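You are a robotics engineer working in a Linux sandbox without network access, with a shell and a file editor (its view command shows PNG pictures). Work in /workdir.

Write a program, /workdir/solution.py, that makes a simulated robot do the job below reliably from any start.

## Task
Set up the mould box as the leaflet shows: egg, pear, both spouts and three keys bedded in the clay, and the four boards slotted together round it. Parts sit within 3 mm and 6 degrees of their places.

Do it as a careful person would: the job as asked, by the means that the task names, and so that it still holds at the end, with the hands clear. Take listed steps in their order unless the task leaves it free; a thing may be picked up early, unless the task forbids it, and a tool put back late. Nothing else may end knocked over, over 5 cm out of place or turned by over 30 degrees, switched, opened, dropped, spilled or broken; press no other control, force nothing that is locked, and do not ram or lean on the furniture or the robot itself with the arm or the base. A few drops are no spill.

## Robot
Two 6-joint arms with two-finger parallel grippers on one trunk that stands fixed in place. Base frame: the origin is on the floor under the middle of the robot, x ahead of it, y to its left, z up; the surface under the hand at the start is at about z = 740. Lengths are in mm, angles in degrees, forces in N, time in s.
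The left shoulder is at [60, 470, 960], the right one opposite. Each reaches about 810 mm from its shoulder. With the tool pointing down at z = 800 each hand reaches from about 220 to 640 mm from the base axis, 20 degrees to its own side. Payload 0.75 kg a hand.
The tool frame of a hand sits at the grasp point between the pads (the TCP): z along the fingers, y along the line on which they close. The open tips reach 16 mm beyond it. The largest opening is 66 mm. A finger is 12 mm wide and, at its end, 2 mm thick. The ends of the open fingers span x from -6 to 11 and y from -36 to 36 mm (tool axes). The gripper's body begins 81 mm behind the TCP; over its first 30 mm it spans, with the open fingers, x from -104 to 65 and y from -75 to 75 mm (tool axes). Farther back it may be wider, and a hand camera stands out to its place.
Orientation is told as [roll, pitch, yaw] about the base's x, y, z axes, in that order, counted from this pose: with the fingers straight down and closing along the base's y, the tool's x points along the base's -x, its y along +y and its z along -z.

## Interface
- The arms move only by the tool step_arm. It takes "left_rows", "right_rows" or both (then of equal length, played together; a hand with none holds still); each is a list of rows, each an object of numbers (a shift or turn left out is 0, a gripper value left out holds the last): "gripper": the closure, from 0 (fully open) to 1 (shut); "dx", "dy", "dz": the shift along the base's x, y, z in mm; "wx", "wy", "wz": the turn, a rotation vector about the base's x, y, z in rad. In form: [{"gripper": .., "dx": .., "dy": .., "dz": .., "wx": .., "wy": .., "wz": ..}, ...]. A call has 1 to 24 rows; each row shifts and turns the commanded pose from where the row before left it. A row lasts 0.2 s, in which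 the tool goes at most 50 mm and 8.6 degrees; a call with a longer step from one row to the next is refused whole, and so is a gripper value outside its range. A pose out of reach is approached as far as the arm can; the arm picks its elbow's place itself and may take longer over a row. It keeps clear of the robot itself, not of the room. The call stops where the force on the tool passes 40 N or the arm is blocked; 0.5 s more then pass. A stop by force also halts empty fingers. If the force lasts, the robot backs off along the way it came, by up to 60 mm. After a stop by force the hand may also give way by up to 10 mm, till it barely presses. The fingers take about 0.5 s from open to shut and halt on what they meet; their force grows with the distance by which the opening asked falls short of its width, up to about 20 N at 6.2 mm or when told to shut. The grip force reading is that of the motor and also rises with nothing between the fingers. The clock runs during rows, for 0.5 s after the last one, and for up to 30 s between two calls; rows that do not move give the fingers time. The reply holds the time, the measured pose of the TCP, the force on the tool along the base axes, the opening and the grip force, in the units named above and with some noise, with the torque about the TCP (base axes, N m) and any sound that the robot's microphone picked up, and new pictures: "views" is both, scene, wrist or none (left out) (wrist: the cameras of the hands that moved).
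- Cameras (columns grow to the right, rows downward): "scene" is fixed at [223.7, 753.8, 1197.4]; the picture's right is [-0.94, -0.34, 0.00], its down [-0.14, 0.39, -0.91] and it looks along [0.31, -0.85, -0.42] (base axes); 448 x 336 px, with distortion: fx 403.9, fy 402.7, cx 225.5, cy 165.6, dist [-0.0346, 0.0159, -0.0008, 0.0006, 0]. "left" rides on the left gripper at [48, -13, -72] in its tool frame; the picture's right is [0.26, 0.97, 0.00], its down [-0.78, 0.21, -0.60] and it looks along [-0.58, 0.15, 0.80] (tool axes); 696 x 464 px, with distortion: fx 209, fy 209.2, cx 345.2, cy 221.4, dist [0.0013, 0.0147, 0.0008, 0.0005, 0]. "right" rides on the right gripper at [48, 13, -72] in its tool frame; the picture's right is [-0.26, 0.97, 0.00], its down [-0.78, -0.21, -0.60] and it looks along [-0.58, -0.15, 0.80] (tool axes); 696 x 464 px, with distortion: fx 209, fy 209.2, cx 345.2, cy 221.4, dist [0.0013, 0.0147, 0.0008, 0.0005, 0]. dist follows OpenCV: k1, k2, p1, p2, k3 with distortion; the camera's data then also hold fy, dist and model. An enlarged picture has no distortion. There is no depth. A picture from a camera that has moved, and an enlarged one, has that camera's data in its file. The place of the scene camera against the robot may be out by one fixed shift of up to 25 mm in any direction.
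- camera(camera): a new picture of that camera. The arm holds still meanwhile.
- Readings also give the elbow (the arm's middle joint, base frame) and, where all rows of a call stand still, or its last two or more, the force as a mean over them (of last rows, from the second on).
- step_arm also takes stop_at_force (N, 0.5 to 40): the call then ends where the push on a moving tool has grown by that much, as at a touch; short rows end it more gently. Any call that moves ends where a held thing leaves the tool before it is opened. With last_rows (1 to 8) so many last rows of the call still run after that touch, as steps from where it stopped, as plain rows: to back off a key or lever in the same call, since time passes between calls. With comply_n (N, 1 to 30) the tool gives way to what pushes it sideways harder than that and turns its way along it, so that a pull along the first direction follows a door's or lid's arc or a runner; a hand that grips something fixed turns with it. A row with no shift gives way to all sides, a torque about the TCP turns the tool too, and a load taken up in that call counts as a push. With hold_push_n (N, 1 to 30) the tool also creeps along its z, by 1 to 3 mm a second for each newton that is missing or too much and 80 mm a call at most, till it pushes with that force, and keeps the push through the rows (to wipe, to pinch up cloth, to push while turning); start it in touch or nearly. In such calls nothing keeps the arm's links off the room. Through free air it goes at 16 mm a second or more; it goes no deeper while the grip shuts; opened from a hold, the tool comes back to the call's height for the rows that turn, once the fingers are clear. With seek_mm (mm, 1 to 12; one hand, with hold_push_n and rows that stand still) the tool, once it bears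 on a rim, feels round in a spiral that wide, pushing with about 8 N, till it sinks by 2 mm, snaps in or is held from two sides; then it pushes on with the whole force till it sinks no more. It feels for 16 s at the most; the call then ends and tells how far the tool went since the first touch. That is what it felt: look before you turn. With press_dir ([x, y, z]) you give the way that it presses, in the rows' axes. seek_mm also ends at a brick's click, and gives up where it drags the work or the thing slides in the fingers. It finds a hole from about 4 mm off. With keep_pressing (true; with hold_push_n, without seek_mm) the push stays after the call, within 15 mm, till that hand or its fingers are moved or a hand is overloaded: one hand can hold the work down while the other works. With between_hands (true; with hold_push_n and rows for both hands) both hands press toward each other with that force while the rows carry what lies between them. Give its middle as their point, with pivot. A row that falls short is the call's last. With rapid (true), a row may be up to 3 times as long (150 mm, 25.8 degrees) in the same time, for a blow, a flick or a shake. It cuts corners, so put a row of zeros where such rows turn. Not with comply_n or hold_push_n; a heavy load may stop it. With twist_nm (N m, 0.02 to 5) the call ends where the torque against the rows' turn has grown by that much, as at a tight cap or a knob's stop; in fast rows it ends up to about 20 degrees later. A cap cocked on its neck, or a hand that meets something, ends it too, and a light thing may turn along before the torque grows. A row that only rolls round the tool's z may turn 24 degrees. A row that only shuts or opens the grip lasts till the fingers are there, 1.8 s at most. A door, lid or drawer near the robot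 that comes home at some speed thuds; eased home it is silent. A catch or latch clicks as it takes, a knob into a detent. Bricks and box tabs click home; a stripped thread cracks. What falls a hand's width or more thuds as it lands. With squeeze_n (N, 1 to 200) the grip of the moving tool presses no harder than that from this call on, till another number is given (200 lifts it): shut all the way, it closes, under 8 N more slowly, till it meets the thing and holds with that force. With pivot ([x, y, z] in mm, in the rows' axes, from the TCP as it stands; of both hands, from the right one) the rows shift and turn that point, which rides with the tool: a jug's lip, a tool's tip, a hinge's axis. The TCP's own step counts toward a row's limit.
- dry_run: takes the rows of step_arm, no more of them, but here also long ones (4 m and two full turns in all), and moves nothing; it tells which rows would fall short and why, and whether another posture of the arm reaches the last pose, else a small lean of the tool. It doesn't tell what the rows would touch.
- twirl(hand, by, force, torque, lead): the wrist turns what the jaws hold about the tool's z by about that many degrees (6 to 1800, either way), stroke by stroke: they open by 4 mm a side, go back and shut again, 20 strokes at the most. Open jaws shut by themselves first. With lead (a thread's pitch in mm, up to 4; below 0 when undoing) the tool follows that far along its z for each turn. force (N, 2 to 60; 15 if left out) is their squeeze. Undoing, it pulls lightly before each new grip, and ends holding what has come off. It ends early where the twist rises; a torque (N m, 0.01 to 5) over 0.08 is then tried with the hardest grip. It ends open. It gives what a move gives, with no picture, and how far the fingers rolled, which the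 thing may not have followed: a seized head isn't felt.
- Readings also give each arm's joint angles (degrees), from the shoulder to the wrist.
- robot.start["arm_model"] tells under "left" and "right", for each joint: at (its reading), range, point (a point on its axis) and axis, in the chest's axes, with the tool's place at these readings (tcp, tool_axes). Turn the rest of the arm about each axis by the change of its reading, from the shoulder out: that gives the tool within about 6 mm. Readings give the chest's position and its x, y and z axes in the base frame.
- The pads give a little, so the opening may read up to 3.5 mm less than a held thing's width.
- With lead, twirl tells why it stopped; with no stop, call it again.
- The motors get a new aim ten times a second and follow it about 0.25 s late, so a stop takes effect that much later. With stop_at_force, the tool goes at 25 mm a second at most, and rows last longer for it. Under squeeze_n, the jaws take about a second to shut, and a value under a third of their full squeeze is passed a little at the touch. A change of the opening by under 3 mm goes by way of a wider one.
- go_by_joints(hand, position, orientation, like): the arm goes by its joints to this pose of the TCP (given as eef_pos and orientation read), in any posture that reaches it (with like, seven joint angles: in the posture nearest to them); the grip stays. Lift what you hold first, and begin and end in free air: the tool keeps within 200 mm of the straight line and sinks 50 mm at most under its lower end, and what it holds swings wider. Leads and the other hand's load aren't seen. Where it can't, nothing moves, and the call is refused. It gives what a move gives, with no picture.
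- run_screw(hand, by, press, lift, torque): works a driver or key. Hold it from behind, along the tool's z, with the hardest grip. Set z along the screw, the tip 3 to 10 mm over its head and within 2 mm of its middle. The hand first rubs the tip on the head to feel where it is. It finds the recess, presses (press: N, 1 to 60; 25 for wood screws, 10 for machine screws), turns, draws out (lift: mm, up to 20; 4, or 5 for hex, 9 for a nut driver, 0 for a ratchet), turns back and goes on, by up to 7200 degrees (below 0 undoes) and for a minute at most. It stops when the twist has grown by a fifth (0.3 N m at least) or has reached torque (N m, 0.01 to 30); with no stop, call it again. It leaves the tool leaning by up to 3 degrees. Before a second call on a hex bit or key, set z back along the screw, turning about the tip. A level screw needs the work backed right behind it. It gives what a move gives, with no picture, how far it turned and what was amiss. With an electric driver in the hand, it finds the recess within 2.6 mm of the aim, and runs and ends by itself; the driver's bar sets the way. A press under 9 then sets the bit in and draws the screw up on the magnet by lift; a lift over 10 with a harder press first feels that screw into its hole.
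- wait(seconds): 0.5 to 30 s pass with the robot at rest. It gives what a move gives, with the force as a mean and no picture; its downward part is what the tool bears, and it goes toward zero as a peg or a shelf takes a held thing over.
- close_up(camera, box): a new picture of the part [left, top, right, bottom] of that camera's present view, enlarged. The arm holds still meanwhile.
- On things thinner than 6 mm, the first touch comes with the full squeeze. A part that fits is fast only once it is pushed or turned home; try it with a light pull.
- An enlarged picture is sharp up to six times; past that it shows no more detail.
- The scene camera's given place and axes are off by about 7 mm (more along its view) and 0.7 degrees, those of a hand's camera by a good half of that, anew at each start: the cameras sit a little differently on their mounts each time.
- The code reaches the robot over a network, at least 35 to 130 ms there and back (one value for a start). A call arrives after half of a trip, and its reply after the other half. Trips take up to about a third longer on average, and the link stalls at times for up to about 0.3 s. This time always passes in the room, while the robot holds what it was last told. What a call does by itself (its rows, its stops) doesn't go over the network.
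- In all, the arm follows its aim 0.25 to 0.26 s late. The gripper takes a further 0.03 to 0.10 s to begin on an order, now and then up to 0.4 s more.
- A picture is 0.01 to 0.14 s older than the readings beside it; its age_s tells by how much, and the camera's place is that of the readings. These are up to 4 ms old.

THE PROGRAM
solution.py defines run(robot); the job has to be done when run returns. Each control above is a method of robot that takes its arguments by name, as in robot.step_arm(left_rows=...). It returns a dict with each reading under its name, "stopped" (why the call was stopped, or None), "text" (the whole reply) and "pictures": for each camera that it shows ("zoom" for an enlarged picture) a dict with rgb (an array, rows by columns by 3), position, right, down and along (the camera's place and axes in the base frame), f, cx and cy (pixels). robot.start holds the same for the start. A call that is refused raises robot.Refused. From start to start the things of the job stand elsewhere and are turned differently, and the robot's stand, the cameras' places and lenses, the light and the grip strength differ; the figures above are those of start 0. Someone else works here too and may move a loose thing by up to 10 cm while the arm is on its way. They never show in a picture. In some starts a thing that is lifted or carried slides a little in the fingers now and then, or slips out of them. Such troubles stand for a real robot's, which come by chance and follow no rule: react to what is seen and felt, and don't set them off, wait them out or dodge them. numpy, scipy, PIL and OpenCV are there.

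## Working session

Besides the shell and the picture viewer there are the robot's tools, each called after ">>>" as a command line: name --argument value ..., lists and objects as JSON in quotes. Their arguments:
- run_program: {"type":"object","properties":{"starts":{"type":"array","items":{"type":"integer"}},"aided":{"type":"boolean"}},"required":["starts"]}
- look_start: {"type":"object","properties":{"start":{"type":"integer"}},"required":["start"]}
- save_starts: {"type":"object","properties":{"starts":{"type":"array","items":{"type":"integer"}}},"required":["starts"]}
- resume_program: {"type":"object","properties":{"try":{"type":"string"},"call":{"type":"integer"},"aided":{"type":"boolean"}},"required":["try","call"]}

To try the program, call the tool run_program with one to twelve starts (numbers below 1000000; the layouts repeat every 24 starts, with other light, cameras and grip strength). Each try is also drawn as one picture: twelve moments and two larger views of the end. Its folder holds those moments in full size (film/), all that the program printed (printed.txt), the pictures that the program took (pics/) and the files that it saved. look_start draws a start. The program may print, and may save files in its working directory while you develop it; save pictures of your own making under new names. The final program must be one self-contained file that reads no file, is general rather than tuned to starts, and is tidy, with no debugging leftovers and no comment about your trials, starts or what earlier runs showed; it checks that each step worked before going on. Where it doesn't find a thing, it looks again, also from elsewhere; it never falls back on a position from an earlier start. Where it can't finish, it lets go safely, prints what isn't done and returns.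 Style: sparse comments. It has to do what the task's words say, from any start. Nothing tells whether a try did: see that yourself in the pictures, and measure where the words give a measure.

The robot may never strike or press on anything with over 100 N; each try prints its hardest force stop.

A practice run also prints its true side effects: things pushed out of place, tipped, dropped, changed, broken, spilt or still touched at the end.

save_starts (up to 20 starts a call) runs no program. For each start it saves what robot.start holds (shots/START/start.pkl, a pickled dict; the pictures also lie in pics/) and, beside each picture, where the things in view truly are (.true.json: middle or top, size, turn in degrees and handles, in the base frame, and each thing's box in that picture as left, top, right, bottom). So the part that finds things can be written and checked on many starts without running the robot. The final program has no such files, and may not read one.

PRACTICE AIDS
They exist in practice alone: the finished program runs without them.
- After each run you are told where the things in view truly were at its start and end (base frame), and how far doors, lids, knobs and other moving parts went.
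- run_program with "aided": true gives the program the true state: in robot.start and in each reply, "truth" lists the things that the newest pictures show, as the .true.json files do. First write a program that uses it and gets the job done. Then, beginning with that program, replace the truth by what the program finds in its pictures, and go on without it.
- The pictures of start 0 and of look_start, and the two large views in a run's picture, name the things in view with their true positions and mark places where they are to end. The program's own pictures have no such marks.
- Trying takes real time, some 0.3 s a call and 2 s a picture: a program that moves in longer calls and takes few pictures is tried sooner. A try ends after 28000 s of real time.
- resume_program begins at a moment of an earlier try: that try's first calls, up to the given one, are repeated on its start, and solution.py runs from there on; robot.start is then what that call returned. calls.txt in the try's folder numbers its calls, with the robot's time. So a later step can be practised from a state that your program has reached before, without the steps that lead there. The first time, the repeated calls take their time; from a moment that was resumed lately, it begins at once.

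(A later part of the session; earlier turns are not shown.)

```bash
cd /workdir/dev; cat p3_fit.py p4_things.py
```

```text
# ---------------------------------------------------------- picture fitting

class Picture:
    """An undistorted picture, with its camera's frame in the room."""

    def __init__(self, data, pose, cast):
        rgb = np.ascontiguousarray(data["rgb"], np.uint8)
        self.focal = np.array([data["f"], data.get("fy", data["f"])], float)
        self.centre = np.array([data["cx"], data["cy"]], float)
        if data.get("dist") is not None:
            K = np.array([[self.focal[0], 0, self.centre[0]], [0, self.focal[1], self.centre[1]], [0, 0, 1]])
            maps = cv2.initUndistortRectifyMap(K, np.array(data["dist"], float), None, K, rgb.shape[1::-1], cv2.CV_32FC1)
            rgb = cv2.remap(rgb, *maps, cv2.INTER_CUBIC, borderMode=cv2.BORDER_REPLICATE)
        self.rgb, self.pose, self.size = rgb.astype(np.float32), pose, np.array(rgb.shape[1::-1])
        self.cast, self.blurred, self.blockers = cast, {}, []

    @property
    def eye(self):
        return self.pose[:3, 3]

    def project(self, points):
        p = apply(inv(self.pose), points)
        return p[..., :2] / np.maximum(p[..., 2:], 1e-3) * self.focal + self.centre

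    def rays(self, pixels):
        xy = (np.asarray(pixels, float) - self.centre) / self.focal
        return unit(np.concatenate([xy, np.ones_like(xy[..., :1])], -1)) @ self.pose[:3, :3].T

    def on_level(self, pixels, z):
        rays = self.rays(pixels)
        return self.eye + rays * ((z - self.eye[2]) / np.minimum(rays[..., 2], -1e-3))[..., None]

    def inside(self, pixels, margin=2):
        return ((pixels >= margin) & (pixels < self.size - margin)).all(-1)

    def colours(self, pixels, blur=0.7):
        blur = round(blur * 2) / 2 if blur > 1 else 0.7
        if blur not in self.blurred:
            self.blurred[blur] = cv2.GaussianBlur(self.rgb, (0, 0), blur)
        pixels = np.clip(pixels, -1e4, 1e4).astype(np.float32)
        grid = pixels if pixels.ndim == 3 else pixels[:, None]
        found = cv2.remap(self.blurred[blur], grid, None, cv2.INTER_LINEAR, borderMode=cv2.BORDER_REPLICATE)
        return found.reshape(pixels.shape[:-1] + (3,))

    def likeness(self, pixels, material):
        return likeness(tones(self.colours(pixels)) - self.cast, material)

    def tones(self):
        return tones(cv2.GaussianBlur(self.rgb, (0, 0), 1.0)) - self.cast


def hidden(eye, points, bodies, grow=0.0):
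    """Which points lie behind one of these (shape, pose) bodies."""
    covered = np.zeros(len(points), bool)
    for shape, pose in bodies:
        back = inv(pose)
        start, rays = apply(back, eye), (points - eye) @ back[:3, :3].T
        for planes in shape.pieces:
            gap = -(planes[:, :3] @ start + planes[:, 3] - grow)
            rate = rays @ planes[:, :3].T
            t = gap / np.where(abs(rate) < 1e-9, 1e-9, rate)
            enter, leave = np.where(rate < 0, t, 0).max(1), np.where(rate >= 0, t, 1).min(1)
            covered |= enter < leave
    return covered


class Edges:
    """A body's visible outline points, each with the picture's best edges across it."""

    SPAN, KEEP = 16, 4

    def __init__(self, picture, shape, pose, reach, blockers):
        points, normals, material, kind, length = shape.outline(apply(inv(pose), picture.eye))
        points, normals = apply(pose, points), normals @ pose[:3, :3].T
        pixels = picture.project(points)
        keep = picture.inside(pixels, 4) & (apply(inv(picture.pose), points)[:, 2] > 15)
        keep &= ~hidden(picture.eye, points, [(shape, pose)], -0.35)
        keep &= ~hidden(picture.eye, points - 1.2 * unit(points - picture.eye), [*blockers, *picture.blockers], 0.4)
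        self.points, self.normals, self.length = points[keep], normals[keep], length[keep]
        self.material, self.kind, self.count = material[keep], kind[keep], int(keep.sum())
        if self.count >= 6:
            self.search(picture, reach)

    def search(self, picture, reach):
        self.pixel = 0.5 / norm(picture.project(self.points + 0.5 * self.normals) - picture.project(self.points))
        self.step = np.maximum(self.pixel * 0.8, reach / (self.SPAN - 4))
        offsets = np.arange(-self.SPAN, self.SPAN + 1) * self.step[:, None]
        line = self.points[:, None] + offsets[..., None] * self.normals[:, None]
        side = np.cross(self.normals, unit(self.points - picture.eye))[:, None] * self.step[:, None, None]
        blur = 0.45 * float(np.median(self.step / self.pixel))
        colours = sum(picture.colours(picture.project(line + k * side), blur) for k in (-1, 0, 1)) / 3
        match, found = np.zeros(colours.shape[:2]), tones(colours) - picture.cast
        level = colours[:, 1:-1].mean(-1)
        rise = np.hypot(norm(colours[:, 2:] - colours[:, :-2]) / (level + 50),
                        0.6 * norm(found[:, 2:, :2] - found[:, :-2, :2]) * level / (level + 20))
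        for index in np.unique(self.material):
            match[self.material == index] = likeness(found[self.material == index], MATERIALS[index])
        before, here, after = rise[:, 1:-3], rise[:, 2:-2], rise[:, 3:-1]
        inner, outer = match[:, :-6], match[:, 6:]
        darker = colours[:, :-6].sum(-1) < colours[:, 6:].sum(-1)
        kind = self.kind[:, None]
        border = inner / (inner + 0.1) * (1 - 0.85 * outer / np.maximum(inner, outer))
        fitting = np.where(kind == BORDER, border,
                           np.where(kind == CREASE, 0.6 * np.sqrt(inner * outer), outer * np.where(darker, 1, 0.3)))
        score = here**2 / (here**2 + 0.06**2) * fitting * ((here > before) & (here >= after))
        score *= picture.inside(picture.project(line[:, 3:-3]))
        where = offsets[:, 3:-3] + self.step[:, None] * np.clip(
            0.5 * (before - after) / np.minimum(before - 2 * here + after, -1e-6), -0.5, 0.5)
        best = np.argsort(-score, 1)[:, :self.KEEP]
        self.score, self.offset = np.take_along_axis(score, best, 1), np.take_along_axis(where, best, 1)


class Fit:
    """A body's pose fitted to the edges in pictures.

    The guess is taken as right within sigma (three shifts, three turns) in the frame `about`."""

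    def __init__(self, pictures, shape, guess, sigma, reach, blockers=(), about=None):
        about = guess if about is None else about
        sigma = np.array(sigma, float)
        self.pose, self.support, self.seen, self.shift = guess, 0.0, 0.0, np.zeros(6)
        self.covariance = np.diag(sigma**2)
        first = True
        for reach in [reach * 0.4**k for k in range(5) if reach * 0.4**k > 2] + [1.5]:
            found = [e for e in (Edges(p, shape, self.pose, reach, blockers) for p in pictures) if e.count >= 6]
            if not found:
                self.support = self.seen = 0.0
                return
            self.solve(found, about @ nudge(self.shift), sigma, reach, first)
            self.pose, first = about @ nudge(self.shift) @ inv(about) @ guess, False

    def solve(self, found, about, sigma, reach, first):
        points, normals, length, pixel, score, offset = (np.concatenate([getattr(e, name) for e in found])
                                                         for name in ("points", "normals", "length", "pixel", "score", "offset"))
        normals = normals @ about[:3, :3]
        J = np.c_[normals, np.cross(apply(inv(about), points), normals)]
        floor = np.hypot(0.7 * pixel, 0.2)
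        weight = np.minimum(length / np.maximum(6 * pixel, 3), 1)
        steps = np.zeros((1, 6))
        if first and reach > 4:
            steps = np.r_[steps, np.random.default_rng(0).normal(size=(23, 6)) * sigma]
            steps /= np.maximum(1, abs(steps @ J.T).mean(1) / (0.4 * reach))[:, None]
        for width in np.r_[np.geomspace(0.35, 0.07, 8), 0.07, 0.07] * reach:
            width = np.maximum(width, floor)
            miss = offset - (steps @ J.T)[..., None]
            near = score * np.exp(-0.5 * (miss / width[:, None])**2)
            total = near.sum(-1)
            trust = weight / width**2 / (total + 0.05)
            H = np.einsum("sn,ni,nj->sij", trust * total, J, J, optimize=True) + np.diag(sigma**-2)
            pull = (trust * (near * miss).sum(-1)) @ J - (steps + self.shift) / sigma**2
            steps = steps + np.linalg.solve(H, pull[..., None])[..., 0]
        merit = np.log(total + 0.1) @ weight - 0.5 * (((steps + self.shift) / sigma)**2).sum(1)
        best = merit.argmax()
        self.shift, self.covariance = self.shift + steps[best], np.linalg.inv(H[best])
        good = ((abs(miss[best]) < 2 * floor[:, None]) * score).max(1)
        self.seen = length.sum()
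        self.support = np.minimum(good / 0.3, 1) @ length / self.seen
        self.detail = (points, good, np.take_along_axis(miss[best], near[best].argmax(1)[:, None], 1)[:, 0], found)


# ------------------------------------------------------- the things of the job

SLATE_TOP, BATTEN_TOP, CLAY_TOP = 18.0, 34.0, 46.0
CLAY_X, CLAY_Y = 68.0, 58.0
KEY_HOLES = ((54, -44), (-54, -44), (0, 44))
EGG_BED = ((30, 8), (24.3, 16.2), (18, 19.9), (10, 21), (2.5, 20.3), (-5, 18.9), (-12.5, 15.9), (-19, 10.9), (-24, 5))
PEAR_BED = ((30, 8), (25.3, 17.6), (18.5, 21.7), (10, 21.9), (2, 19.2), (-5.5, 15.2), (-13.5, 11.8), (-21.5, 10.4), (-28, 5.6))


def rectangle(x0, x1, y0, y1):
    return [(x0, y0), (x1, y0), (x1, y1), (x0, y1)]


def block(shape, x, y, z, material, spacing=4.0):
    shape.prism(rectangle(*x, *y), (X, Y, Z), *z, material, spacing)
    shape.piece(corners(x, y, z))


def mould_shape():
    """Origin on the table; the spouts' grooves open toward +y."""
    shape = Faceted()
    block(shape, (-110, 110), (-100, 100), (0, SLATE_TOP), "slate", 7)
    for y in ((68.5, 80.5), (-80.5, -68.5)):
        block(shape, (-50, 50), y, (SLATE_TOP, BATTEN_TOP), "wood")
    plan = [(-CLAY_X, -CLAY_Y), (CLAY_X, -CLAY_Y)] + [(x, CLAY_Y) for x in (CLAY_X, 44, 16, -16, -44, -CLAY_X)]
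    shape.prism(plan, (X, Y, Z), SLATE_TOP, CLAY_TOP, "clay", skip=lambda p: p[2] > 40 and abs(abs(p[0]) - 30) < 1)
    shape.piece(corners((-CLAY_X, CLAY_X), (-CLAY_Y, CLAY_Y), (SLATE_TOP, CLAY_TOP)))
    for x, bed in ((-30, EGG_BED), (30, PEAR_BED)):
        side = [(CLAY_Y, 14), *bed]
        shape.hollow([(x - r, y) for y, r in side] + [(x + r, y) for y, r in side[::-1]], CLAY_TOP, "clay")
    for x, y in KEY_HOLES:
        shape.hollow([(x + 6.1 * np.cos(t), y + 6.1 * np.sin(t)) for t in np.linspace(0, 2 * np.pi, 15)], CLAY_TOP, "clay")
    return shape


MOULD = mould_shape()

# Small parts turn about z, which runs to the blunt end, the spout's wide end or the key's dome.
PARTS = {
    "egg": Turned([(-26, 0), (-25.8, 4), (-21.9, 9.9), (-15.5, 14.9), (-8, 17.7), (-0.5, 19.3), (7, 19.9), (14.8, 18.7),
                   (21.1, 15.1), (26, 7), (26, 0)], "white"),
    "pear": Turned([(-28, 0), (-27.8, 4.6), (-22.4, 9.2), (-14.5, 10.6), (-9, 12.3), (-5, 14.8), (1, 18.2), (9, 20.9),
                    (17.4, 20.5), (21, 18.9), (24.1, 16.4), (28, 7), (28, 0)], "green", cuts=(-14.5, -9, -5)),
    "spout": Turned([(-13.5, 0), (-13.5, 7.1), (13.5, 13), (13.5, 0)], "yellow"),
    "key": Turned([(-13, 0), (-13, 4.2), (-11.6, 5.5), (-3.01, 5.5), (-3, 9.5), (4, 9.4), (8, 8), (11.2, 5), (12.8, 1.5), (13, 0)],
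                  "red", cuts=(-3.01,)),
}
THICK, HIGH = 9.0, 80.0
LONG_AT, SHORT_AT, SLOT = 63.25, 73.25, 5.5


def board_shape(half, slot, up, material):
    """Origin in the middle, x along it and z up."""
    shape = Faceted()
    notch = [(SLOT + 1.5, 40), (SLOT, 37), (SLOT, -0.5), (-SLOT, -0.5), (-SLOT, 37), (-SLOT - 1.5, 40)]
    plan = [(-half, -40), (half, -40), (half, 40), *[(s * slot + x, z) for s in (1, -1) for x, z in notch], (-half, 40)]
    shape.prism([(up * x, up * z) for x, z in plan], (X, Z, Y), -THICK / 2, THICK / 2, material)
    for x, z in (((-half, half), (-40, -0.5)), ((SLOT - slot, slot - SLOT), (-0.5, 40)),
                 ((slot + SLOT, half), (-0.5, 40)), ((-half, -slot - SLOT), (-0.5, 40))):
        shape.piece(corners(x, (-THICK / 2, THICK / 2), up * np.array(z)))
    return shape


def solid(x, y, z):
    shape = Faceted()
    shape.piece(corners(x, y, z))
    return shape


BOARDS = {"long": board_shape(94, SHORT_AT, 1, "white"), "short": board_shape(84, LONG_AT, -1, "wood")}
RACKED = [(kind, frame((0, y, 48))) for kind, y in (("long", -69), ("short", -23), ("long", 23), ("short", 69))]
RACK = solid((-40, 40), (-90, 90), (0, 28))
SHAPES = {"mould": MOULD, "rack": RACK, **PARTS, **BOARDS}
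PLATFORM = (solid((-400, 175), (-700, 700), (0, 890)), np.eye(4))

LYING, ACROSS = rot(-X * np.pi / 2), rot(Z * np.pi / 2)
# The leaflet's order, in the mould's frame.
PLACES = [("egg", frame((-30, 3, CLAY_TOP), LYING)), ("pear", frame((30, 1, CLAY_TOP), LYING)),
          *[("spout", frame((x, 44, CLAY_TOP), LYING)) for x in (-30, 30)],
          *[("key", frame((x, y, CLAY_TOP + 3))) for x, y in KEY_HOLES],
          *[("long", frame((0, y, SLATE_TOP + HIGH / 2))) for y in (LONG_AT, -LONG_AT)],
          *[("short", frame((x, 0, SLATE_TOP + HIGH / 2), ACROSS)) for x in (SHORT_AT, -SHORT_AT)]]
# How a thing rests on a flat top: the height of its middle, and its axis' rise.
RESTS = {"egg": [(19, 17 * DEG)], "pear": [(17, 20 * DEG)], "spout": [(9.8, 12 * DEG)],
         "key": [(13, 90 * DEG), (9.5, 0)], "long": [(40, 90 * DEG)], "short": [(40, 90 * DEG)]}
SPOUT_HIGH = 34.0
SPOUT_STAND = solid((-14, 14), (-14, 14), (0, 29)).include(solid((-50, 50), (-70, 70), (0, 22)), np.eye(4))


def resting(point, toward, rise):
    return frame(point, rot(Z * toward) @ rot(Y * (np.pi / 2 - rise)))


class Thing:
    def __init__(self, kind, pose):
        self.kind, self.pose, self.place = kind, pose, None

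    @property
    def shape(self):
        return SHAPES[self.kind]

    @property
    def body(self):
        return self.shape, self.pose


# ----------------------------------------------------------------- the gripper

OPEN, TIP, PAD_X = 66.0, 16.0, 2.8
# A finger's sections: z, x from and to, and its inner and outer y beyond half the opening.
FINGER = np.array([(TIP, -2.3, 7.9, 0, 1.5), (-14.6, -13.2, 13.7, 3, 15.5), (-40, -29, 28, 3, 28), (-68, -29, 28, 3, 28)])
HOUSING = (((-25, 25), (-75, 75), (-92, -68)), ((-116, -60), (-30, 30), (-130, -88)),
           ((40, 65), (-34, 34), (-84, -62)), ((-45, 45), (-45, 45), (-200, -92)))
LENS = np.array([48.0, 0, -72])


def finger_section(z, gap, side):
    x0, x1, inner, outer = (np.interp(-z, -FINGER[:, 0], column) for column in FINGER.T[1:])
    return corners((x0, x1), side * (0.51 * gap + np.array([inner, outer])), [z])


@functools.cache
def fingers(gap):
    """The fingers as a camera sees them; only their ends' edges are known well."""
    shape = Faceted()
    for side in (-1, 1):
        sections = [finger_section(z, gap, side) for z in FINGER[:, 0]]
        shape.convex(np.concatenate(sections[:2]), "black", 1.9)
        shape.piece(np.concatenate(sections[1:]))
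    shape.rows = [row for row in shape.rows if row[2] > FINGER[1, 0] + 0.1]
    return shape


def with_margin(points, margin):
    return np.c_[points, np.broadcast_to(margin, len(points))]


@functools.cache
def finger_points(gap):
    sections = [finger_section(z, gap, side) for z in (16, 11, 5, -2, -10, -20, -30, -42) for side in (-1, 1)]
    points = np.concatenate([np.r_[s, (s[:2] + s[2:]) / 2] for s in sections])
    return with_margin(points, 0.06 * (TIP - points[:, 2]))


def housing_points():
    points = []
    for box in HOUSING:
        grid = corners(*(np.linspace(a, b, int(np.ceil((b - a) / 24)) + 1) for a, b in box))
        points.append(grid[(np.isclose(grid, [a for a, _ in box]) | np.isclose(grid, [b for _, b in box])).sum(1) >= 2])
    return with_margin(np.concatenate(points), 8.0)


HOUSING_POINTS = housing_points()
HOUSING_SHAPE = functools.reduce(lambda shape, box: shape.include(solid(*box), np.eye(4)), HOUSING, Faceted())
```

```bash
cd /workdir/dev; cat p5_plan.py p6_arm.py p7_find.py
```

```text
# ------------------------------------------------------------------- planning

LONGEST = 598.0
# Where a thing is pinched: the place on its axis, its width there, and how far the tips reach past it.
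PINCH = {"egg": (5.0, 40, 5.0), "pear": (12.0, 42, 5.0), "spout": (1.0, 22, 3.0), "key": (0.5, 19, 2.5),
         "long": (40.0, THICK, 20.0), "short": (40.0, THICK, 20.0)}
# How far a thing goes straight down into its place.
STROKE = {"egg": 20, "pear": 20, "spout": 15, "key": 20, "long": 45, "short": 85}


def beyond(value, start, scale):
    return (np.maximum(value - start, 0) / scale)**2


def lifted(frames, height):
    frames = np.array(frames)
    frames[..., 2, 3] += height
    return frames


def strain(hand, frames):
    """How awkward these tool frames are for the arm; infinite where it can't take them."""
    q, span = inverse(hand, frames)
    room = np.minimum(q - JOINT_LOW, JOINT_HIGH - q).min(-1)
    cost = (beyond(span, 550, 25) + beyond(-q[..., 4], -35 * DEG, 12 * DEG) + beyond(q[..., 4], 100 * DEG, 8 * DEG)
            + beyond(abs(q[..., 3]), 60 * DEG, 30 * DEG) + beyond(-room, -12 * DEG, 7 * DEG))
    return np.where((span < LONGEST) & (room > 0) & (q[..., 4] > 15 * DEG) & (abs(q[..., 3]) < 115 * DEG), cost, np.inf)


def clearance(frames, points, bodies, floor=TABLE):
    """For each frame, the least room between its points (with their margins) and the bodies."""
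    room = np.zeros(len(frames))
    for i in range(0, len(frames), 200):
        part = frames[i:i + 200]
        placed = points[:, :3] @ part[:, :3, :3].transpose(0, 2, 1) + part[:, None, :3, 3]
        found = placed[..., 2] - floor
        for shape, pose in bodies:
            box = apply(pose, shape.tips)
            near = ((placed > box.min(0) - 35) & (placed < box.max(0) + 35)).all(-1)
            if near.any():
                found[near] = np.minimum(found[near], shape.distance(apply(inv(pose), placed[near])))
        room[i:i + 200] = (found - points[:, 3]).min(1)
    return room


def pinch(point, depth, pitch, flip):
    """The tool at a point of a thing, closing along its y and tipped by pitch from its -z."""
    return frame(point, rot(Y * pitch) @ rot(Z * flip) @ np.diag([-1.0, 1, -1])) @ frame((-PAD_X, 0, depth - TIP))


@functools.cache
def grasps(kind):
    """The ways to hold a thing, as tool frames in its own, and what speaks against each."""
    z, _, depth = PINCH[kind]
    if kind in BOARDS:
        ways = [((x, 0, z - depth), 0, pitch, beyond(abs(x), 0, 22))
                for x in range(-48, 49, 12) for pitch in np.arange(-56, 57, 7)]
    elif kind == "key":
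        ways = [((0, 0, z), depth, pitch, 0) for pitch in np.arange(0, 106, 5)]
    else:
        ways = [((0, 0, z), depth, pitch, 0) for pitch in np.arange(20, 161, 7)]
    frames = np.array([pinch(point, reach, pitch * DEG, flip) for point, reach, pitch, _ in ways for flip in (0, np.pi)])
    costs = np.repeat([way[3] for way in ways], 2)
    free = clearance(frames, HOUSING_POINTS, [(SHAPES[kind], np.eye(4))], -999) > 0
    return frames[free], costs[free]


@functools.cache
def turns(kind, step=8):
    """The turns that leave a thing as it was."""
    return np.array([frame(R=rot(Z * a * DEG)) for a in range(0, 360, 180 if kind in BOARDS else step)])


def nearest_turn(kind, pose, like):
    options = pose @ turns(kind, 1)
    return options[(options[:, :3, :3] * like[:3, :3]).sum((1, 2)).argmax()]


def backed(T, distance):
    return T @ frame(-distance * Z)


def rate(hand, kind, frames, bodies, placing):
    """The cost of taking or leaving a thing with the tool at these frames, and how much higher to let it go."""
    shape, frames = frames.shape[:-2], frames.reshape(-1, 4, 4)
    lean = np.arccos(np.clip(-frames[:, 2, 2], -1, 1))
    sight = np.arcsin(frames[:, 2, :3] @ unit(LENS - [PAD_X, 0, 10]))
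    cost = beyond(lean, 0, 35 * DEG) + beyond(lean, 42 * DEG, 8 * DEG) + beyond(-sight, -50 * DEG, 18 * DEG if placing else 35 * DEG)
    cost[lean > 62 * DEG] = np.inf
    live = np.isfinite(cost)
    stroke = STROKE[kind] if placing else 30
    cost[live] += np.maximum(strain(hand, frames[live]), strain(hand, lifted(frames[live], stroke)))
    live, width = np.isfinite(cost), PINCH[kind][1]
    room = clearance(frames[live], HOUSING_POINTS, bodies)
    cost[live] += np.where(room > -3, beyond(-room, -8, 6), np.inf)
    live, raised = np.flatnonzero(np.isfinite(cost)), np.zeros(len(cost))
    points = np.r_[finger_points(width), finger_points(width + (6 if placing else 14))]
    best = np.full(len(live), np.inf)
    for height in range(0, 15, 2) if placing and kind in ("egg", "pear", "spout") else (0, 2, 4) if placing else (0,):
        still = np.flatnonzero(best > (height / 6)**2)
        room = clearance(lifted(frames[live[still]], height), points, bodies)
        here = (height / 6)**2 + np.where(room > -1, beyond(-room, -2, 1.5) if placing else beyond(-room, -5, 2.5), np.inf)
        raised[live[still[here < best[still]]]] = height
        best[still] = np.minimum(best[still], here)
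    cost[live] += best
    return cost.reshape(shape), raised.reshape(shape)


def rate_grasps(hand, kind, pose, bodies, placing):
    """For each grasp of a thing at this pose, its least cost and the tool's frame for that."""
    frames = pose @ turns(kind)[None] @ grasps(kind)[0][:, None]
    cost = rate(hand, kind, frames, bodies, placing)[0]
    return cost.min(1) + grasps(kind)[1] / 2, frames[np.arange(len(frames)), cost.argmin(1)]


# --------------------------------------------------------------------- an arm

# How far each soft joint trails its command, and how far it gives to each newton metre.
STICK = np.array([0.32, 0.7, 0.62, 0.22, 0.18, 0.45]) * DEG
GIVE = np.array([0, 0.12, 0.15, 0.3, 0.45, 0]) * DEG


def droop(hand, q):
    T, axes, points = forward(hand, q)
    weights = ((1, 7.8, 0.3 * points[1] + 0.7 * points[2]), (2, 7.4, (points[2] + points[4]) / 2), (4, 9.8, apply(T, -110 * Z)))
    return GIVE * sum((np.arange(6) <= last) * (np.cross(axes, points - at) @ Z) * weight / 1000 for last, weight, at in weights)


def camera_frame(data):
    u, _, v = np.linalg.svd(np.c_[data["right"], data["down"], data["along"]])
    return frame(data["position"], u @ v)


def stride(A, B, shift, turn):
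    return max(norm(B[:3, 3] - A[:3, 3]) / shift, norm(rotvec(A[:3, :3].T @ B[:3, :3])) / turn)


def enlarge(robot, camera, pose, point, radius):
    """An enlarged picture of a ball of this radius."""
    data = robot.start["pictures"][camera]
    size, p = np.array(data["rgb"].shape[1::-1]), apply(inv(pose), point)
    half = np.clip(data["f"] * radius * norm(p) / max(p[2], 1)**2, size[1] / 12, size[1] / 2) * size / size[1]
    middle = np.clip(p[:2] / max(p[2], 1) * data["f"] + [data["cx"], data["cy"]], half, size - half)
    return robot.close_up(camera=camera, box=np.round(np.r_[middle - half, middle + half]).astype(int).tolist())["pictures"]["zoom"]


class View(Picture):
    """A picture from a hand's camera, placed by that arm's calibration."""

    def __init__(self, arm, data):
        super().__init__(data, None, arm.cast)
        self.arm, self.gap = arm, round(arm.gap)
        self.q = inverse(arm.hand, camera_frame(data) @ inv(arm.given))[0]
        self.refresh()

    def refresh(self):
        self.tool = self.arm.frame_at(self.q)
        self.pose, self.blockers = self.tool @ self.arm.mount, [(fingers(self.gap), self.tool)]


class Arm:
    """Joint values are as the motors read them; frames are where the tool truly is."""

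    def __init__(self, robot, hand):
        self.robot, self.hand = robot, hand
        self.offsets, self.extra, self.trim, self.way = np.zeros(6), np.eye(4), np.zeros(6), np.zeros(6)
        self.held, self.grasp, self.closure = None, None, 0.0
        self.read(robot.start)
        self.lose_track()
        data = robot.start["pictures"][hand]
        self.given = self.mount = inv(forward(hand, self.q)[0]) @ camera_frame(data)
        self.cast = colour_cast(data["rgb"])

    def read(self, reply):
        R = Rotation.from_euler("xyz", reply[self.hand + "_orientation"], degrees=True).as_matrix() @ hand_axes(0)
        self.q = inverse(self.hand, frame(reply[self.hand + "_eef_pos"], R))[0]
        self.gap, self.angles = reply[self.hand + "_finger_gap"], reply[self.hand + "_joint angles"]
        self.force = np.array(reply[self.hand + "_ft_force"]); self.moment = np.array(reply[self.hand + "_moment"])

    def lose_track(self):
        self.goal, self.unsure = self.q, True
        self.aim = self.command(self.q)

    def frame_at(self, q):
        return forward(self.hand, q + self.offsets)[0] @ self.extra

    def joints(self, T):
        q, span = inverse(self.hand, T @ inv(self.extra))
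        if span > LONGEST + 5 or (q < JOINT_LOW - 4 * DEG).any() or (q > JOINT_HIGH + 4 * DEG).any():
            raise Trouble(f"a pose is out of the {self.hand} arm's reach")
        return q - self.offsets

    @property
    def pose(self):
        return self.frame_at(self.q)

    @property
    def target(self):
        return self.frame_at(self.goal)

    def command(self, q):
        return forward(self.hand, q - droop(self.hand, q) + self.way * STICK + self.trim)[0]

    def send(self, rows, **options):
        for i in range(0, len(rows), 24):
            reply = self.robot.step_arm(**{self.hand + "_rows": rows[i:i + 24]}, **options)
            self.read(reply)
            if reply["stopped"]:
                self.lose_track()
                raise Trouble(f"the {self.hand} arm stopped: {reply['stopped']}")

    def follow(self, path, hold=1, gap=None):
        """One row for each set of joints, with the joints' lag made up for."""
        rows = []
        for q in path:
            self.way = np.clip(self.way + (q - self.goal) / (0.1 * STICK), -1, 1)
            aim = self.command(q)
            count = int(stride(self.aim, aim, 48, 8.3 * DEG)) + 1
            step = np.r_[aim[:3, 3] - self.aim[:3, 3], rotvec(aim[:3, :3] @ self.aim[:3, :3].T)] / count
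            rows += [dict(zip(("dx", "dy", "dz", "wx", "wy", "wz"), step.tolist())) for _ in range(count)]
            self.goal, self.aim = q, aim
        if gap is not None:
            rows[0]["gripper"] = self.closure = float(np.clip(1 - gap / OPEN, 0, 1))
        self.send(rows + [{"dx": 0.0}] * hold)

    def grip(self, gap, steps=1):
        closure = float(np.clip(1 - gap / OPEN, 0, 1))
        self.send([{"gripper": c} for c in np.linspace(self.closure, closure, steps + 1)[1:].tolist()])
        self.closure = closure

    def straight(self, *frames, step=8.0):
        path, start = [], self.target
        for end in frames:
            count = int(stride(start, end, step, step / 300)) + 1
            path += [self.joints(blend(start, end, (i + 1) / count)) for i in range(count)]
            start = end
        return path

    def move(self, *frames, step=8.0, **options):
        self.follow(self.straight(*frames, step=step), **options)

    def arrive(self, T, onward, tolerance=1.0, tries=3):
        """Come to T with each joint already going the way that leads on by `onward`; repeat till it is met."""
        goal = self.joints(T)
        ahead = goal - self.joints(shifted(T, -unit(onward)))
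        way = np.where(abs(ahead) > 0.004 * STICK, np.sign(ahead), np.where(self.way < 0, -1, 1))
        start = goal - way * np.maximum(abs(ahead) * 8, 0.8 * STICK)
        for _ in range(tries):
            self.follow([(self.goal + start) / 2, start, start, *np.linspace(start, goal, 5)[1:]])
            miss = self.pose[:3, 3] - T[:3, 3]
            along = miss @ unit(onward)
            if norm(miss - along * unit(onward)) < tolerance and abs(along) < 2 * tolerance \
                    and stride(self.pose, T, np.inf, 0.8 * DEG) < tolerance:
                return True
            self.trim = np.clip(self.trim + goal - self.q, -2 * DEG, 2 * DEG)
        return False

    def raised(self, q, height):
        T = lifted(self.frame_at(q), height)
        wrist = apply(T, -HAND * Z) - SHOULDER[self.hand]
        found = inverse(self.hand, shifted(T, -unit(wrist) * max(norm(wrist) - LONGEST + 6, 0)) @ inv(self.extra))[0] - self.offsets
        if found[4] > 12 * DEG and abs(found - q)[[3, 5]].max() < 35 * DEG and abs(found[5]) < JOINT_HIGH[5] + 3 * DEG:
            return found
        return q - height / 500 * np.eye(6)[1]

    def travel(self, T, bodies, gap=None):
        """Go to T by the lowest way that keeps the hand and its load off the bodies."""
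        goal = self.joints(T)
        points = np.r_[HOUSING_POINTS, finger_points(round(max(self.gap, gap or 0)))]
        if self.held:
            shape = self.held.shape
            load = shape.edges[::6, :3] if self.held.kind in BOARDS else shape.tips[::3]
            points = np.r_[points, with_margin(apply(inv(self.grasp), load), 0)]
        best = None
        for up, down in sorted(itertools.product((0, 35, 70, 110, 160), repeat=2), key=sum):
            stops = [self.goal, self.raised(self.goal, up), self.raised(goal, down), goal]
            path = np.concatenate([np.linspace(a, b, count, endpoint=False) for a, b, count in zip(stops, stops[1:], (5, 30, 5))] + [[goal]])
            frames = np.array([self.frame_at(q) for q in path])
            length = np.r_[0, np.cumsum([stride(a, b, 1, 0.25 * DEG) + 1e-6 for a, b in zip(frames, frames[1:])])]
            room = clearance(frames, points, bodies)
            wanted = np.minimum(25, np.minimum(room[0] - 2 + 0.15 * length, room[-1] - 2 + 0.15 * (length[-1] - length)))
            if best is None or (room - wanted).min() > best[0]:
                best = (room - wanted).min(), path, length
            if best[0] >= 0:
                break
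        if best[0] < -12:
            raise Trouble(f"no clear way for the {self.hand} hand")
        _, path, length = best
        count = int(length[-1] / 27) + 3
        t = np.arange(1, count + 1) / count
        marks = length[-1] * (t - 0.07 * np.sin(2 * np.pi * t))
        self.trim = np.zeros(6)
        self.follow(np.array([np.interp(marks, length, column) for column in path.T]).T, gap=gap)
        if self.unsure and room[-1] > 30:
            self.synchronise()

    def synchronise(self):
        """Rows only tell changes; this makes the commanded pose known again."""
        euler = Rotation.from_matrix(self.aim[:3, :3] @ hand_axes(0)).as_euler("xyz", degrees=True)
        try:
            self.read(self.robot.go_by_joints(hand=self.hand, position=self.aim[:3, 3].tolist(),
                                              orientation=euler.tolist(), like=list(self.angles)))
            self.unsure = False
        except self.robot.Refused:
            pass

    def look(self):
        return View(self, self.robot.camera(camera=self.hand)["pictures"][self.hand])

    def look_at(self, point, radius):
        return View(self, enlarge(self.robot, self.hand, self.pose @ self.mount, point, radius))


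# -------------------------------------------------------------- finding things

CELL = 4.0
GRID = np.stack(np.meshgrid(np.arange(170, 830, CELL), np.arange(-640, 640, CELL), indexing="ij"), -1)
# Seen from above: material, level, and patches (x from, to, y from, to, weight).
MOULD_PATTERN = [("clay", CLAY_TOP, [(-CLAY_X, CLAY_X, -CLAY_Y, CLAY_Y, 2.0), (-100, 100, -90, 90, -1.6)]),
                 ("slate", SLATE_TOP, [(-110, 110, -100, 100, 0.8), (-75, 75, -70, 70, -0.4)])]
RACK_PATTERN = [(material, 80, [(-80, 80, pose[1, 3] - 9, pose[1, 3] + 9, 0.5 if kind == own else -0.4) for kind, pose in RACKED])
                for material, own in (("white", "long"), ("wood", "short"))]


def from_above(view, material, height):
    """How much each cell at this height looks like the material, and whether the view shows it."""
    points = np.dstack([GRID, np.full(GRID.shape[:2], TABLE + height)])
    pixels = view.project(points)
    shown = view.inside(pixels) & (norm(points - view.eye) < 2.6 * (view.eye[2] - TABLE))
    shown[shown] = ~hidden(view.eye, points[shown], view.blockers, 1.5)
    return view.likeness(pixels, material) * shown, shown


def match_pattern(views, pattern, count):
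    """The flat poses at which the pattern matches best."""
    maps = []
    for material, height, _ in pattern:
        found, shown = np.sum([from_above(view, material, height) for view in views], 0)
        maps.append(np.float32(found / (shown + 0.2)))
    around = np.stack(np.meshgrid(*[np.arange(-38, 39) * CELL] * 2, indexing="ij"), -1)
    matches = []
    for yaw in np.arange(0, 360, 6) * DEG:
        x, y = np.moveaxis(around @ rot(Z * yaw)[:2, :2], -1, 0)
        score = 0
        for found, (_, _, patches) in zip(maps, pattern):
            masks = [((x > a) & (x < b) & (y > c) & (y < d), weight) for a, b, c, d, weight in patches]
            score += cv2.filter2D(found, -1, np.float32(sum(mask * weight / mask.sum() for mask, weight in masks)),
                                  borderType=cv2.BORDER_CONSTANT)
        matches.append((score.max(), yaw, GRID[np.unravel_index(score.argmax(), score.shape)]))
    chosen = []
    for score, yaw, at in sorted(matches, key=lambda match: -match[0]):
        if score > 0.15 and all(abs(wrap(yaw - other)) > 20 * DEG or norm(at - place) > 40 for other, place in chosen):
            chosen.append((yaw, at))
    return [flat(*at, yaw) for yaw, at in chosen[:count]]


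def best_fit(views, shape, guesses, sigma, reach, blockers=(), lift=0.0, enough=2.0):
    best = None
    for guess in guesses:
        fit = Fit(views, shape, guess, sigma, reach, blockers, guess @ frame(lift * Z))
        if best is None or fit.support > best.support:
            best = fit
        if best.support > enough:
            break
    return best


def around(pose, distance):
    return [pose @ frame(distance * step) for step in (0 * X, Y, -Y, X, -X)]


def blobs(view, kind):
    """Patches that have a small part's colour and could have its size, each with how likely it is one."""
    shape = PARTS[kind]
    mask = np.uint8(likeness(view.tones, MATERIALS[shape.material]) > 0.45)
    girth = shape.profile[:, 1].max()
    if view.focal[0] * girth / (view.eye[2] - TABLE) > 20:
        mask = cv2.morphologyEx(cv2.morphologyEx(mask, cv2.MORPH_CLOSE, np.ones((3, 3))), cv2.MORPH_OPEN, np.ones((5, 5)))
    _, _, stats, middles = cv2.connectedComponentsWithStats(mask)
    ring = np.array([rot(Z * a)[0] for a in np.arange(16) * np.pi / 8]) * (shape.size + 16)
    found = []
    for (*_, width, height, area), middle in zip(stats[1:], middles[1:]):
        point = view.on_level(middle, TABLE + 20)
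        p = apply(inv(view.pose), point)
        share = area / (np.pi * (view.focal[0] * girth / p[2])**2 * norm(p) / p[2])
        if (0.2 < share < 2.6 and area > max(12, 0.35 * width * height) and (abs(point[:2] - [490, 0]) < [310, 600]).all()
                and norm(p) < 2.4 * (view.eye[2] - TABLE)):
            outside = view.project(point + ring)
            ground = np.maximum(view.likeness(outside, "table"), view.likeness(outside, "wood")).mean()
            found.append(((0.1 + ground) * np.exp(-np.log(share)**2 / 2), middle))
    return sorted(found, key=lambda blob: -blob[0])


def fit_resting(view, kind, pixel, level, blockers):
    """A small part's pose from where its middle shows, if it rests on this level or, for a spout, on its stand."""
    fits = []
    for height, rise in RESTS[kind] + [(SPOUT_HIGH, 0)] * (kind == "spout" and level == TABLE):
        point, upright = view.on_level(pixel, level + height), rise > 1
        sigma = [7, 7, 1, 0.01, 0.01, 1e-3] if upright else [7, 7, 1, 1e-3, 0.03, 0.25]
        for toward in [0] if upright else np.arange(10) * np.pi / 5:
            fits.append(Fit([view], PARTS[kind], resting(point, toward, rise), sigma, 8, blockers, frame(point, rot(Z * toward))))
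    return max(fits, key=lambda fit: fit.support * min(fit.seen / (3 * PARTS[kind].size), 1))


@functools.cache
def attitudes():
    return np.array([hand_axes(yaw * DEG, lean * DEG, toward * DEG) for yaw in range(-180, 180, 15)
                     for lean in (0, 15, 28, 40) for toward in (range(-90, 91, 30) if lean else [0])])


def viewpoints(arm, point, distance, bodies):
    """Tool frames from which the hand's camera has the point in clear view, with their costs."""
    sight = unit([-0.15, -np.sign(arm.mount[1, 3]) * 0.12, 1])
    frames = np.tile(np.eye(4), (len(attitudes()), 1, 1))
    frames[:, :3, :3], frames[:, :3, 3] = attitudes(), point - attitudes() @ (arm.mount[:3, 3] + distance * sight)
    cost = strain(arm.hand, frames) + beyond(np.arccos(-attitudes()[:, 2] @ sight), 0, 35 * DEG)
    live = np.isfinite(cost) & (frames[:, 0, 3] < 690)
    frames, cost = frames[live], cost[live]
    clear = clearance(frames, np.r_[HOUSING_POINTS, finger_points(OPEN)], bodies) > 30
    return frames[clear], cost[clear]
```

```bash
cd /workdir/dev; cat p8_world.py
```

```text
# ------------------------------------------------------ what the robot knows

# Where the hands look out from: x, y to the hand's own side, z, and the lean.
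LOOKOUTS = ((340, 230, 1030, 0), (500, 230, 1020, 5), (520, 300, 1000, 25), (300, 430, 1000, -10),
            (400, 60, 1030, 10), (280, 150, 1000, -20), (500, 480, 1000, 15))
PARK = (330, 450, 1150, 15)
CLAY_MIDDLE = frame(40 * Z)
STOCK = {"egg": 1, "pear": 1, "spout": 2, "key": 3}


class World:
    def __init__(self, robot):
        self.robot, self.arms = robot, [Arm(robot, hand) for hand in HANDS]
        self.mould = self.rack = None
        data = robot.start["pictures"]["scene"]
        self.scene, self.scene_cast, self.scene_known = camera_frame(data), colour_cast(data["rgb"]), False
        self.things, self.fixtures, self.free = [], [PLATFORM], np.zeros(GRID.shape[:2], bool)

    def bodies(self, skip=None):
        held = [arm.held for arm in self.arms]
        return [t.body for t in (self.mould, self.rack, *self.things) if t and t is not skip and t not in held] + self.fixtures

    def other(self, arm):
        return self.arms[arm is self.arms[0]]

    def post(self, arm, x, y, z, lean):
        return frame((x, y * np.sign(SHOULDER[arm.hand][1]), z), hand_axes(0, lean * DEG))

    def park(self, arm):
        home = self.post(arm, *PARK)
        if norm(arm.target[:3, 3] - home[:3, 3]) > 20:
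            arm.travel(home, self.bodies())

    def go(self, arm, T, gap=None):
        other = self.other(arm)
        side, at = np.sign(SHOULDER[other.hand][1]), other.target[:3, 3]
        if side * (at[1] - T[1, 3]) < 330 or side * at[1] < 200 or at[2] < 950:
            self.park(other)
        arm.travel(T, self.bodies(), gap)

    # Calibration

    def find_fingers(self, arm):
        """Correct the camera's place on the hand by where it sees the open fingers."""
        for lookout in LOOKOUTS:
            view = arm.look_at(apply(arm.pose, 2 * Z), 42)
            view.blockers = []
            fit = best_fit([view], fingers(view.gap), [view.tool @ frame(step) for step in (0 * X, 4 * X, -4 * X, 4 * Z, -4 * Z)],
                           [4, 4, 4, 0.005, 0.005, 0.005], 10)
            if fit.support > 0.6:
                arm.mount = inv(fit.pose) @ view.pose
                return
            self.go(arm, self.post(arm, *lookout))
        raise Trouble(f"the {arm.hand} camera doesn't show its fingers")

    def built(self):
        """The mould with the boards that stand in it."""
        shape = Faceted().include(MOULD, np.eye(4))
        for thing in self.things:
            if thing.kind in BOARDS and thing.place is not None:
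                shape.include(thing.shape, inv(self.mould.pose) @ thing.pose)
        return shape

    def fit_mould(self, view, guesses, rough=False):
        blockers = [t.body for t in self.things if t.kind in PARTS or t.place is None]
        sigma, reach = ([15, 15, 15, 0.05, 0.05, 0.07], 35) if rough else ([3, 3, 3, 0.012, 0.012, 0.015], 8)
        return best_fit([view], self.built(), guesses, sigma, reach, blockers, 40, 2 if rough else 0.7)

    def search_mould(self, view):
        guesses = [pose @ frame(R=rot(Z * turn * np.pi / 2)) for pose in match_pattern([view], MOULD_PATTERN, 1) for turn in range(4)]
        return self.fit_mould(view, guesses, True) if guesses else None

    def solve(self, sightings):
        """The joints' zero errors, and the mould's place on the table, that explain all sightings of it."""
        def adopt(x):
            for arm, part in zip(self.arms, x[3:].reshape(2, 12)):
                arm.offsets, arm.extra = part[:6], nudge(part[6:])
            return flat(*x[:3])

        def misses(x):
            back = inv(adopt(x) @ CLAY_MIDDLE)
            return np.concatenate([weight @ as_six(back @ arm.frame_at(q) @ arm.mount @ seen) for arm, q, seen, weight in sightings]
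                                  + [x[3:] / scale[3:]])

        scale = np.r_[20, 20, 0.05, np.tile(np.r_[np.array([1.5, 1, 1.5, 3, 3, 4]) * DEG, 1, 1, 2, [0.5 * DEG] * 3], 2)]
        start = np.r_[self.mould.pose[:2, 3], heading(self.mould.pose[:3, 0]),
                      np.concatenate([np.r_[arm.offsets, as_six(arm.extra)] for arm in self.arms])]
        self.mould.pose = adopt(least_squares(misses, start, x_scale=scale, loss="soft_l1", f_scale=2.0, max_nfev=15).x)

    def calibrate(self):
        views = []
        for number, lookout in enumerate(LOOKOUTS):
            for arm in self.arms:
                self.go(arm, self.post(arm, *lookout), OPEN)
                if number == 0:
                    self.find_fingers(arm)
                views.append(arm.look())
            guesses = match_pattern(views, MOULD_PATTERN, 1)
            if guesses:
                self.mould = Thing("mould", guesses[0])
                try:
                    return views + self.study_mould()
                except Trouble:
                    self.mould = None
        raise Trouble("the mould was not found")

    def study_mould(self):
        views, sightings, tall = [], [], [(solid((0, 900), (-700, 700), (0, TABLE + 100)), np.eye(4))]
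        self.fixtures += tall
        try:
            for arm in self.arms:
                tried, count = [arm.goal], 0
                while count < 5:
                    if len(tried) > count + 4:
                        raise Trouble("the mould doesn't show clearly")
                    frames, cost = viewpoints(arm, apply(self.mould.pose, 40 * Z), 240, self.bodies())
                    q = inverse(arm.hand, frames)[0]
                    novelty = np.min([norm((q - other) * [2, 2, 2, 1.5, 1.5, 0.5]) for other in tried], 0)
                    choice = (cost - 4 * np.minimum(novelty, 1.3) * (count > 0) + 0.4 * abs(q - arm.goal).max(1)**2
                              + 5 * (novelty < 0.3)).argmin()
                    self.go(arm, frames[choice])
                    tried.append(arm.goal)
                    view = arm.look()
                    fit = self.fit_mould(view, [self.mould.pose], True) if count else None
                    if not fit or fit.support < 0.68:
                        fit = self.search_mould(view)
                    views.append(view)
                    if fit and fit.support > 0.62:
                        if sightings and angle(fit.pose[:3, 0], self.mould.pose[:3, 0]) > 30 * DEG:
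                            continue
                        noise = fit.covariance + np.diag(np.r_[[0.7] * 3, [0.2 * DEG] * 3]**2)
                        sightings.append((arm, view.q, inv(view.pose) @ fit.pose @ CLAY_MIDDLE, np.linalg.inv(np.linalg.cholesky(noise))))
                        if len(sightings) == 1:
                            self.mould.pose = fit.pose
                        self.solve(sightings)
                        count += 1
        finally:
            self.fixtures.pop()
        return views

    # Taking stock

    def level_under(self, view, pixel):
        for height, half in ((CLAY_TOP, (CLAY_X, CLAY_Y)), (SLATE_TOP, (110, 100))):
            if (abs(apply(inv(self.mould.pose), view.on_level(pixel, TABLE + height + 10))[:2]) < half).all():
                return TABLE + height
        return TABLE

    def shows(self, arm, point, radius):
        eye = arm.pose @ arm.mount
        p = apply(inv(eye), point)
        ring = point + radius * np.r_[np.eye(3), -np.eye(3)]
        return (norm(p) < 430 and (abs(p[:2]) < p[2] * np.array([1.1, 0.85])).all() and eye[2, 3] - point[2] > 0.75 * norm(p)
                and not hidden(eye[:3, 3], ring, [(fingers(round(arm.gap)), arm.pose)], 2).any())

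    def face(self, point, distance):
        """Bring the handiest camera to look at a point."""
        options = []
        for arm in self.arms:
            for far in (distance, 1.4 * distance):
                frames, cost = viewpoints(arm, point, far, self.bodies())
                if len(frames) and not arm.held:
                    cost = cost + abs(inverse(arm.hand, frames)[0] - arm.goal).max(1) + (far > distance)
                    options.append((cost.min(), arm, frames[cost.argmin()]))
        if not options:
            raise Trouble("no hand can look there")
        _, arm, T = min(options, key=lambda option: option[0])
        self.go(arm, T, OPEN)
        return arm

    def identify(self, view, kind, point, blockers):
        pixels = [pixel for _, pixel in blobs(view, kind)] or [view.project(point)]
        pixel = min(pixels, key=lambda pixel: norm(pixel - view.project(point)))
        fit = fit_resting(view, kind, pixel, self.level_under(view, pixel), blockers)
        return fit if fit.support > 0.7 and fit.seen > 2.5 * PARTS[kind].size else None

    def lacking(self, kind):
        return STOCK[kind] - sum(thing.kind == kind for thing in self.things)

    def gather_parts(self, views, refuted, least):
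        for kind in STOCK:
            clues = []
            for view in views if self.lacking(kind) else ():
                for weight, pixel in blobs(view, kind):
                    point = view.on_level(pixel, self.level_under(view, pixel) + (SPOUT_HIGH if kind == "spout" else RESTS[kind][0][0]))
                    clues.append((weight, point))
            ranked = [(sum(w for w, other in clues if norm(other - point) < 18) + weight, point) for weight, point in clues]
            for weight, point in sorted(ranked, key=lambda clue: -clue[0]):
                known = [t.pose[:3, 3] for t in self.things if t.kind == kind] + refuted[kind]
                if not self.lacking(kind) or weight < least or any(norm(point - other) < 22 for other in known):
                    continue
                near = [arm for arm in self.arms if self.shows(arm, point, PARTS[kind].size)]
                try:
                    arm = near[0] if near else self.face(point, 300)
                except Trouble:
                    continue
                fit = self.identify(arm.look_at(point, PARTS[kind].size + 22), kind, point, self.bodies())
                if fit and all(norm(fit.pose[:3, 3] - t.pose[:3, 3]) > 14 for t in self.things):
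                    self.things.append(Thing(kind, fit.pose))
                    if kind == "spout" and abs(fit.pose[2, 3] - TABLE - SPOUT_HIGH) < 4:
                        self.fixtures.append((SPOUT_STAND, flat(*fit.pose[:2, 3], heading(fit.pose[:3, 2]))))
                else:
                    refuted[kind].append(point)

    def fit_rack(self, view, guesses, boards, reach):
        """The rack's pose by the boards in it, which are given as (kind, pose in the rack)."""
        shape = Faceted().include(RACK, np.eye(4))
        for kind, pose in boards:
            shape.include(BOARDS[kind], pose)
        return best_fit([view], shape, guesses, [reach / 2, reach / 2, 3, 0.01, 0.01, reach / 300], reach, (), 70)

    def gather_boards(self, views):
        for guess in match_pattern(views, RACK_PATTERN, 2):
            view = self.face(apply(guess, 60 * Z), 270).look()
            guesses = [guess] + match_pattern([view], RACK_PATTERN, 2)
            fit = self.fit_rack(view, [near for pose in guesses for near in around(pose, 14)], RACKED, 20)
            if fit.support > 0.55:
                self.rack = Thing("rack", flat(*fit.pose[:2, 3], heading(fit.pose[:3, 0])))
                self.things += [Thing(kind, self.rack.pose @ pose) for kind, pose in RACKED]
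                return

    def take_stock(self, earlier=()):
        """Look round till every thing of the job is known."""
        views, refuted = list(earlier), {kind: [] for kind in STOCK}
        for view in views:
            view.refresh()
        for number, lookout in enumerate(LOOKOUTS):
            if not (earlier and number == 0):
                for arm in self.arms:
                    self.go(arm, self.post(arm, *lookout), OPEN)
                    views.append(arm.look())
                self.gather_parts(views, refuted, 0.9 if number < 3 else 0.4 if number < 6 else 0.1)
                if not self.rack:
                    self.gather_boards(views)
                if self.rack and not any(map(self.lacking, STOCK)):
                    break
        for view in views:
            self.free |= from_above(view, "table", 0)[0] > 0.6

    # Close looks

    def from_aside(self, mould):
        """The fixed camera's picture of the mould, placed so that the mould has this pose; none if it's hidden."""
        data = enlarge(self.robot, "scene", self.scene, apply(mould, 55 * Z), 85 if self.scene_known else 130)
        picture = Picture(data, self.scene, self.scene_cast)
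        picture.blockers = [(shape, arm.pose) for arm in self.arms for shape in (fingers(round(arm.gap)), HOUSING_SHAPE)]
        fit = self.fit_mould(picture, [mould], False) if self.scene_known else self.fit_mould(picture, around(mould, 20), True)
        if fit.support < 0.6 or fit.seen < 350:
            return []
        self.scene = picture.pose = mould @ inv(fit.pose) @ picture.pose
        self.scene_known = True
        return [picture]

    def sight_mould(self, view):
        """The mould's pose as this view has it."""
        fit = self.fit_mould(view, around(self.mould.pose, 4))
        if fit.support < 0.6:
            fit = max([fit, self.fit_mould(view, around(self.mould.pose, 25), True), self.search_mould(view) or fit],
                      key=lambda fit: fit.support)
        if fit.support < 0.55 or fit.seen < 150:
            raise Trouble("the mould doesn't show clearly")
        if stride(fit.pose, self.mould.pose, 4, 2 * DEG) > 1:
            pose = flat(*fit.pose[:2, 3], heading(fit.pose[:3, 0]))
            for thing in self.things:
                if thing.place is not None:
                    thing.pose = pose @ inv(self.mould.pose) @ thing.pose
            self.mould.pose = pose
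        return fit.pose

    def fit_held(self, arm, views):
        """Update how the hand holds its thing."""
        thing, tool = arm.held, arm.pose
        about = tool @ frame((PAD_X, 0, TIP - 3))
        guess = tool @ inv(arm.grasp)
        sigma = [1.5, 0.6, 1.5, 0.03, 0.03, 0.03] if thing.kind in BOARDS else [2, 0.7, 2, 0.04, 0.05, 0.08]
        best = Fit(views, thing.shape, guess, sigma, 5, self.bodies(), about)
        for slide in np.array([(0, 0, 0), (0, 0, 0.2), (0, 0, -0.2), (0, 5, 0), (5, 0, 0), (-5, 0, 0), (0, 0, 0.45), (0, 0, -0.45)]):
            if best.support < 0.8:
                start = about @ nudge(np.array([slide[0], 0, slide[1], 0, slide[2], 0])) @ inv(about) @ guess
                fit = Fit(views, thing.shape, start, np.multiply(sigma, [2, 1, 2, 2, 3, 2]), 10, self.bodies(), about)
                best = fit if fit.support > best.support + 0.04 else best
        if best.support < 0.5:
            raise Trouble(f"the {thing.kind} doesn't show in the hand")
        thing.pose, arm.grasp = best.pose, inv(best.pose) @ tool
        return best

    def refit(self, arm, thing):
        """Look again at a thing that is to be picked up."""
        others = self.bodies(thing)
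        if thing.kind in BOARDS:
            fit = best_fit([arm.look()], thing.shape, around(thing.pose, 6), [3, 2, 1, 0.03, 0.005, 0.02], 8, others, enough=0.75)
            fit = fit if fit.support > 0.55 else None
        else:
            view = arm.look_at(thing.pose[:3, 3], thing.shape.size + 22)
            fit = self.identify(view, thing.kind, thing.pose[:3, 3], others)
            if not fit or fit.support < 0.9:
                local = Fit([view], thing.shape, thing.pose, [3, 3, 3, 0.08, 0.08, 1e-3], 6, others)
                fit = local if local.support > (fit.support if fit else 0.7) else fit
        if not fit:
            self.things.remove(thing)
            raise Trouble(f"the {thing.kind} is not where it was")
        thing.pose = nearest_turn(thing.kind, fit.pose, thing.pose)
```

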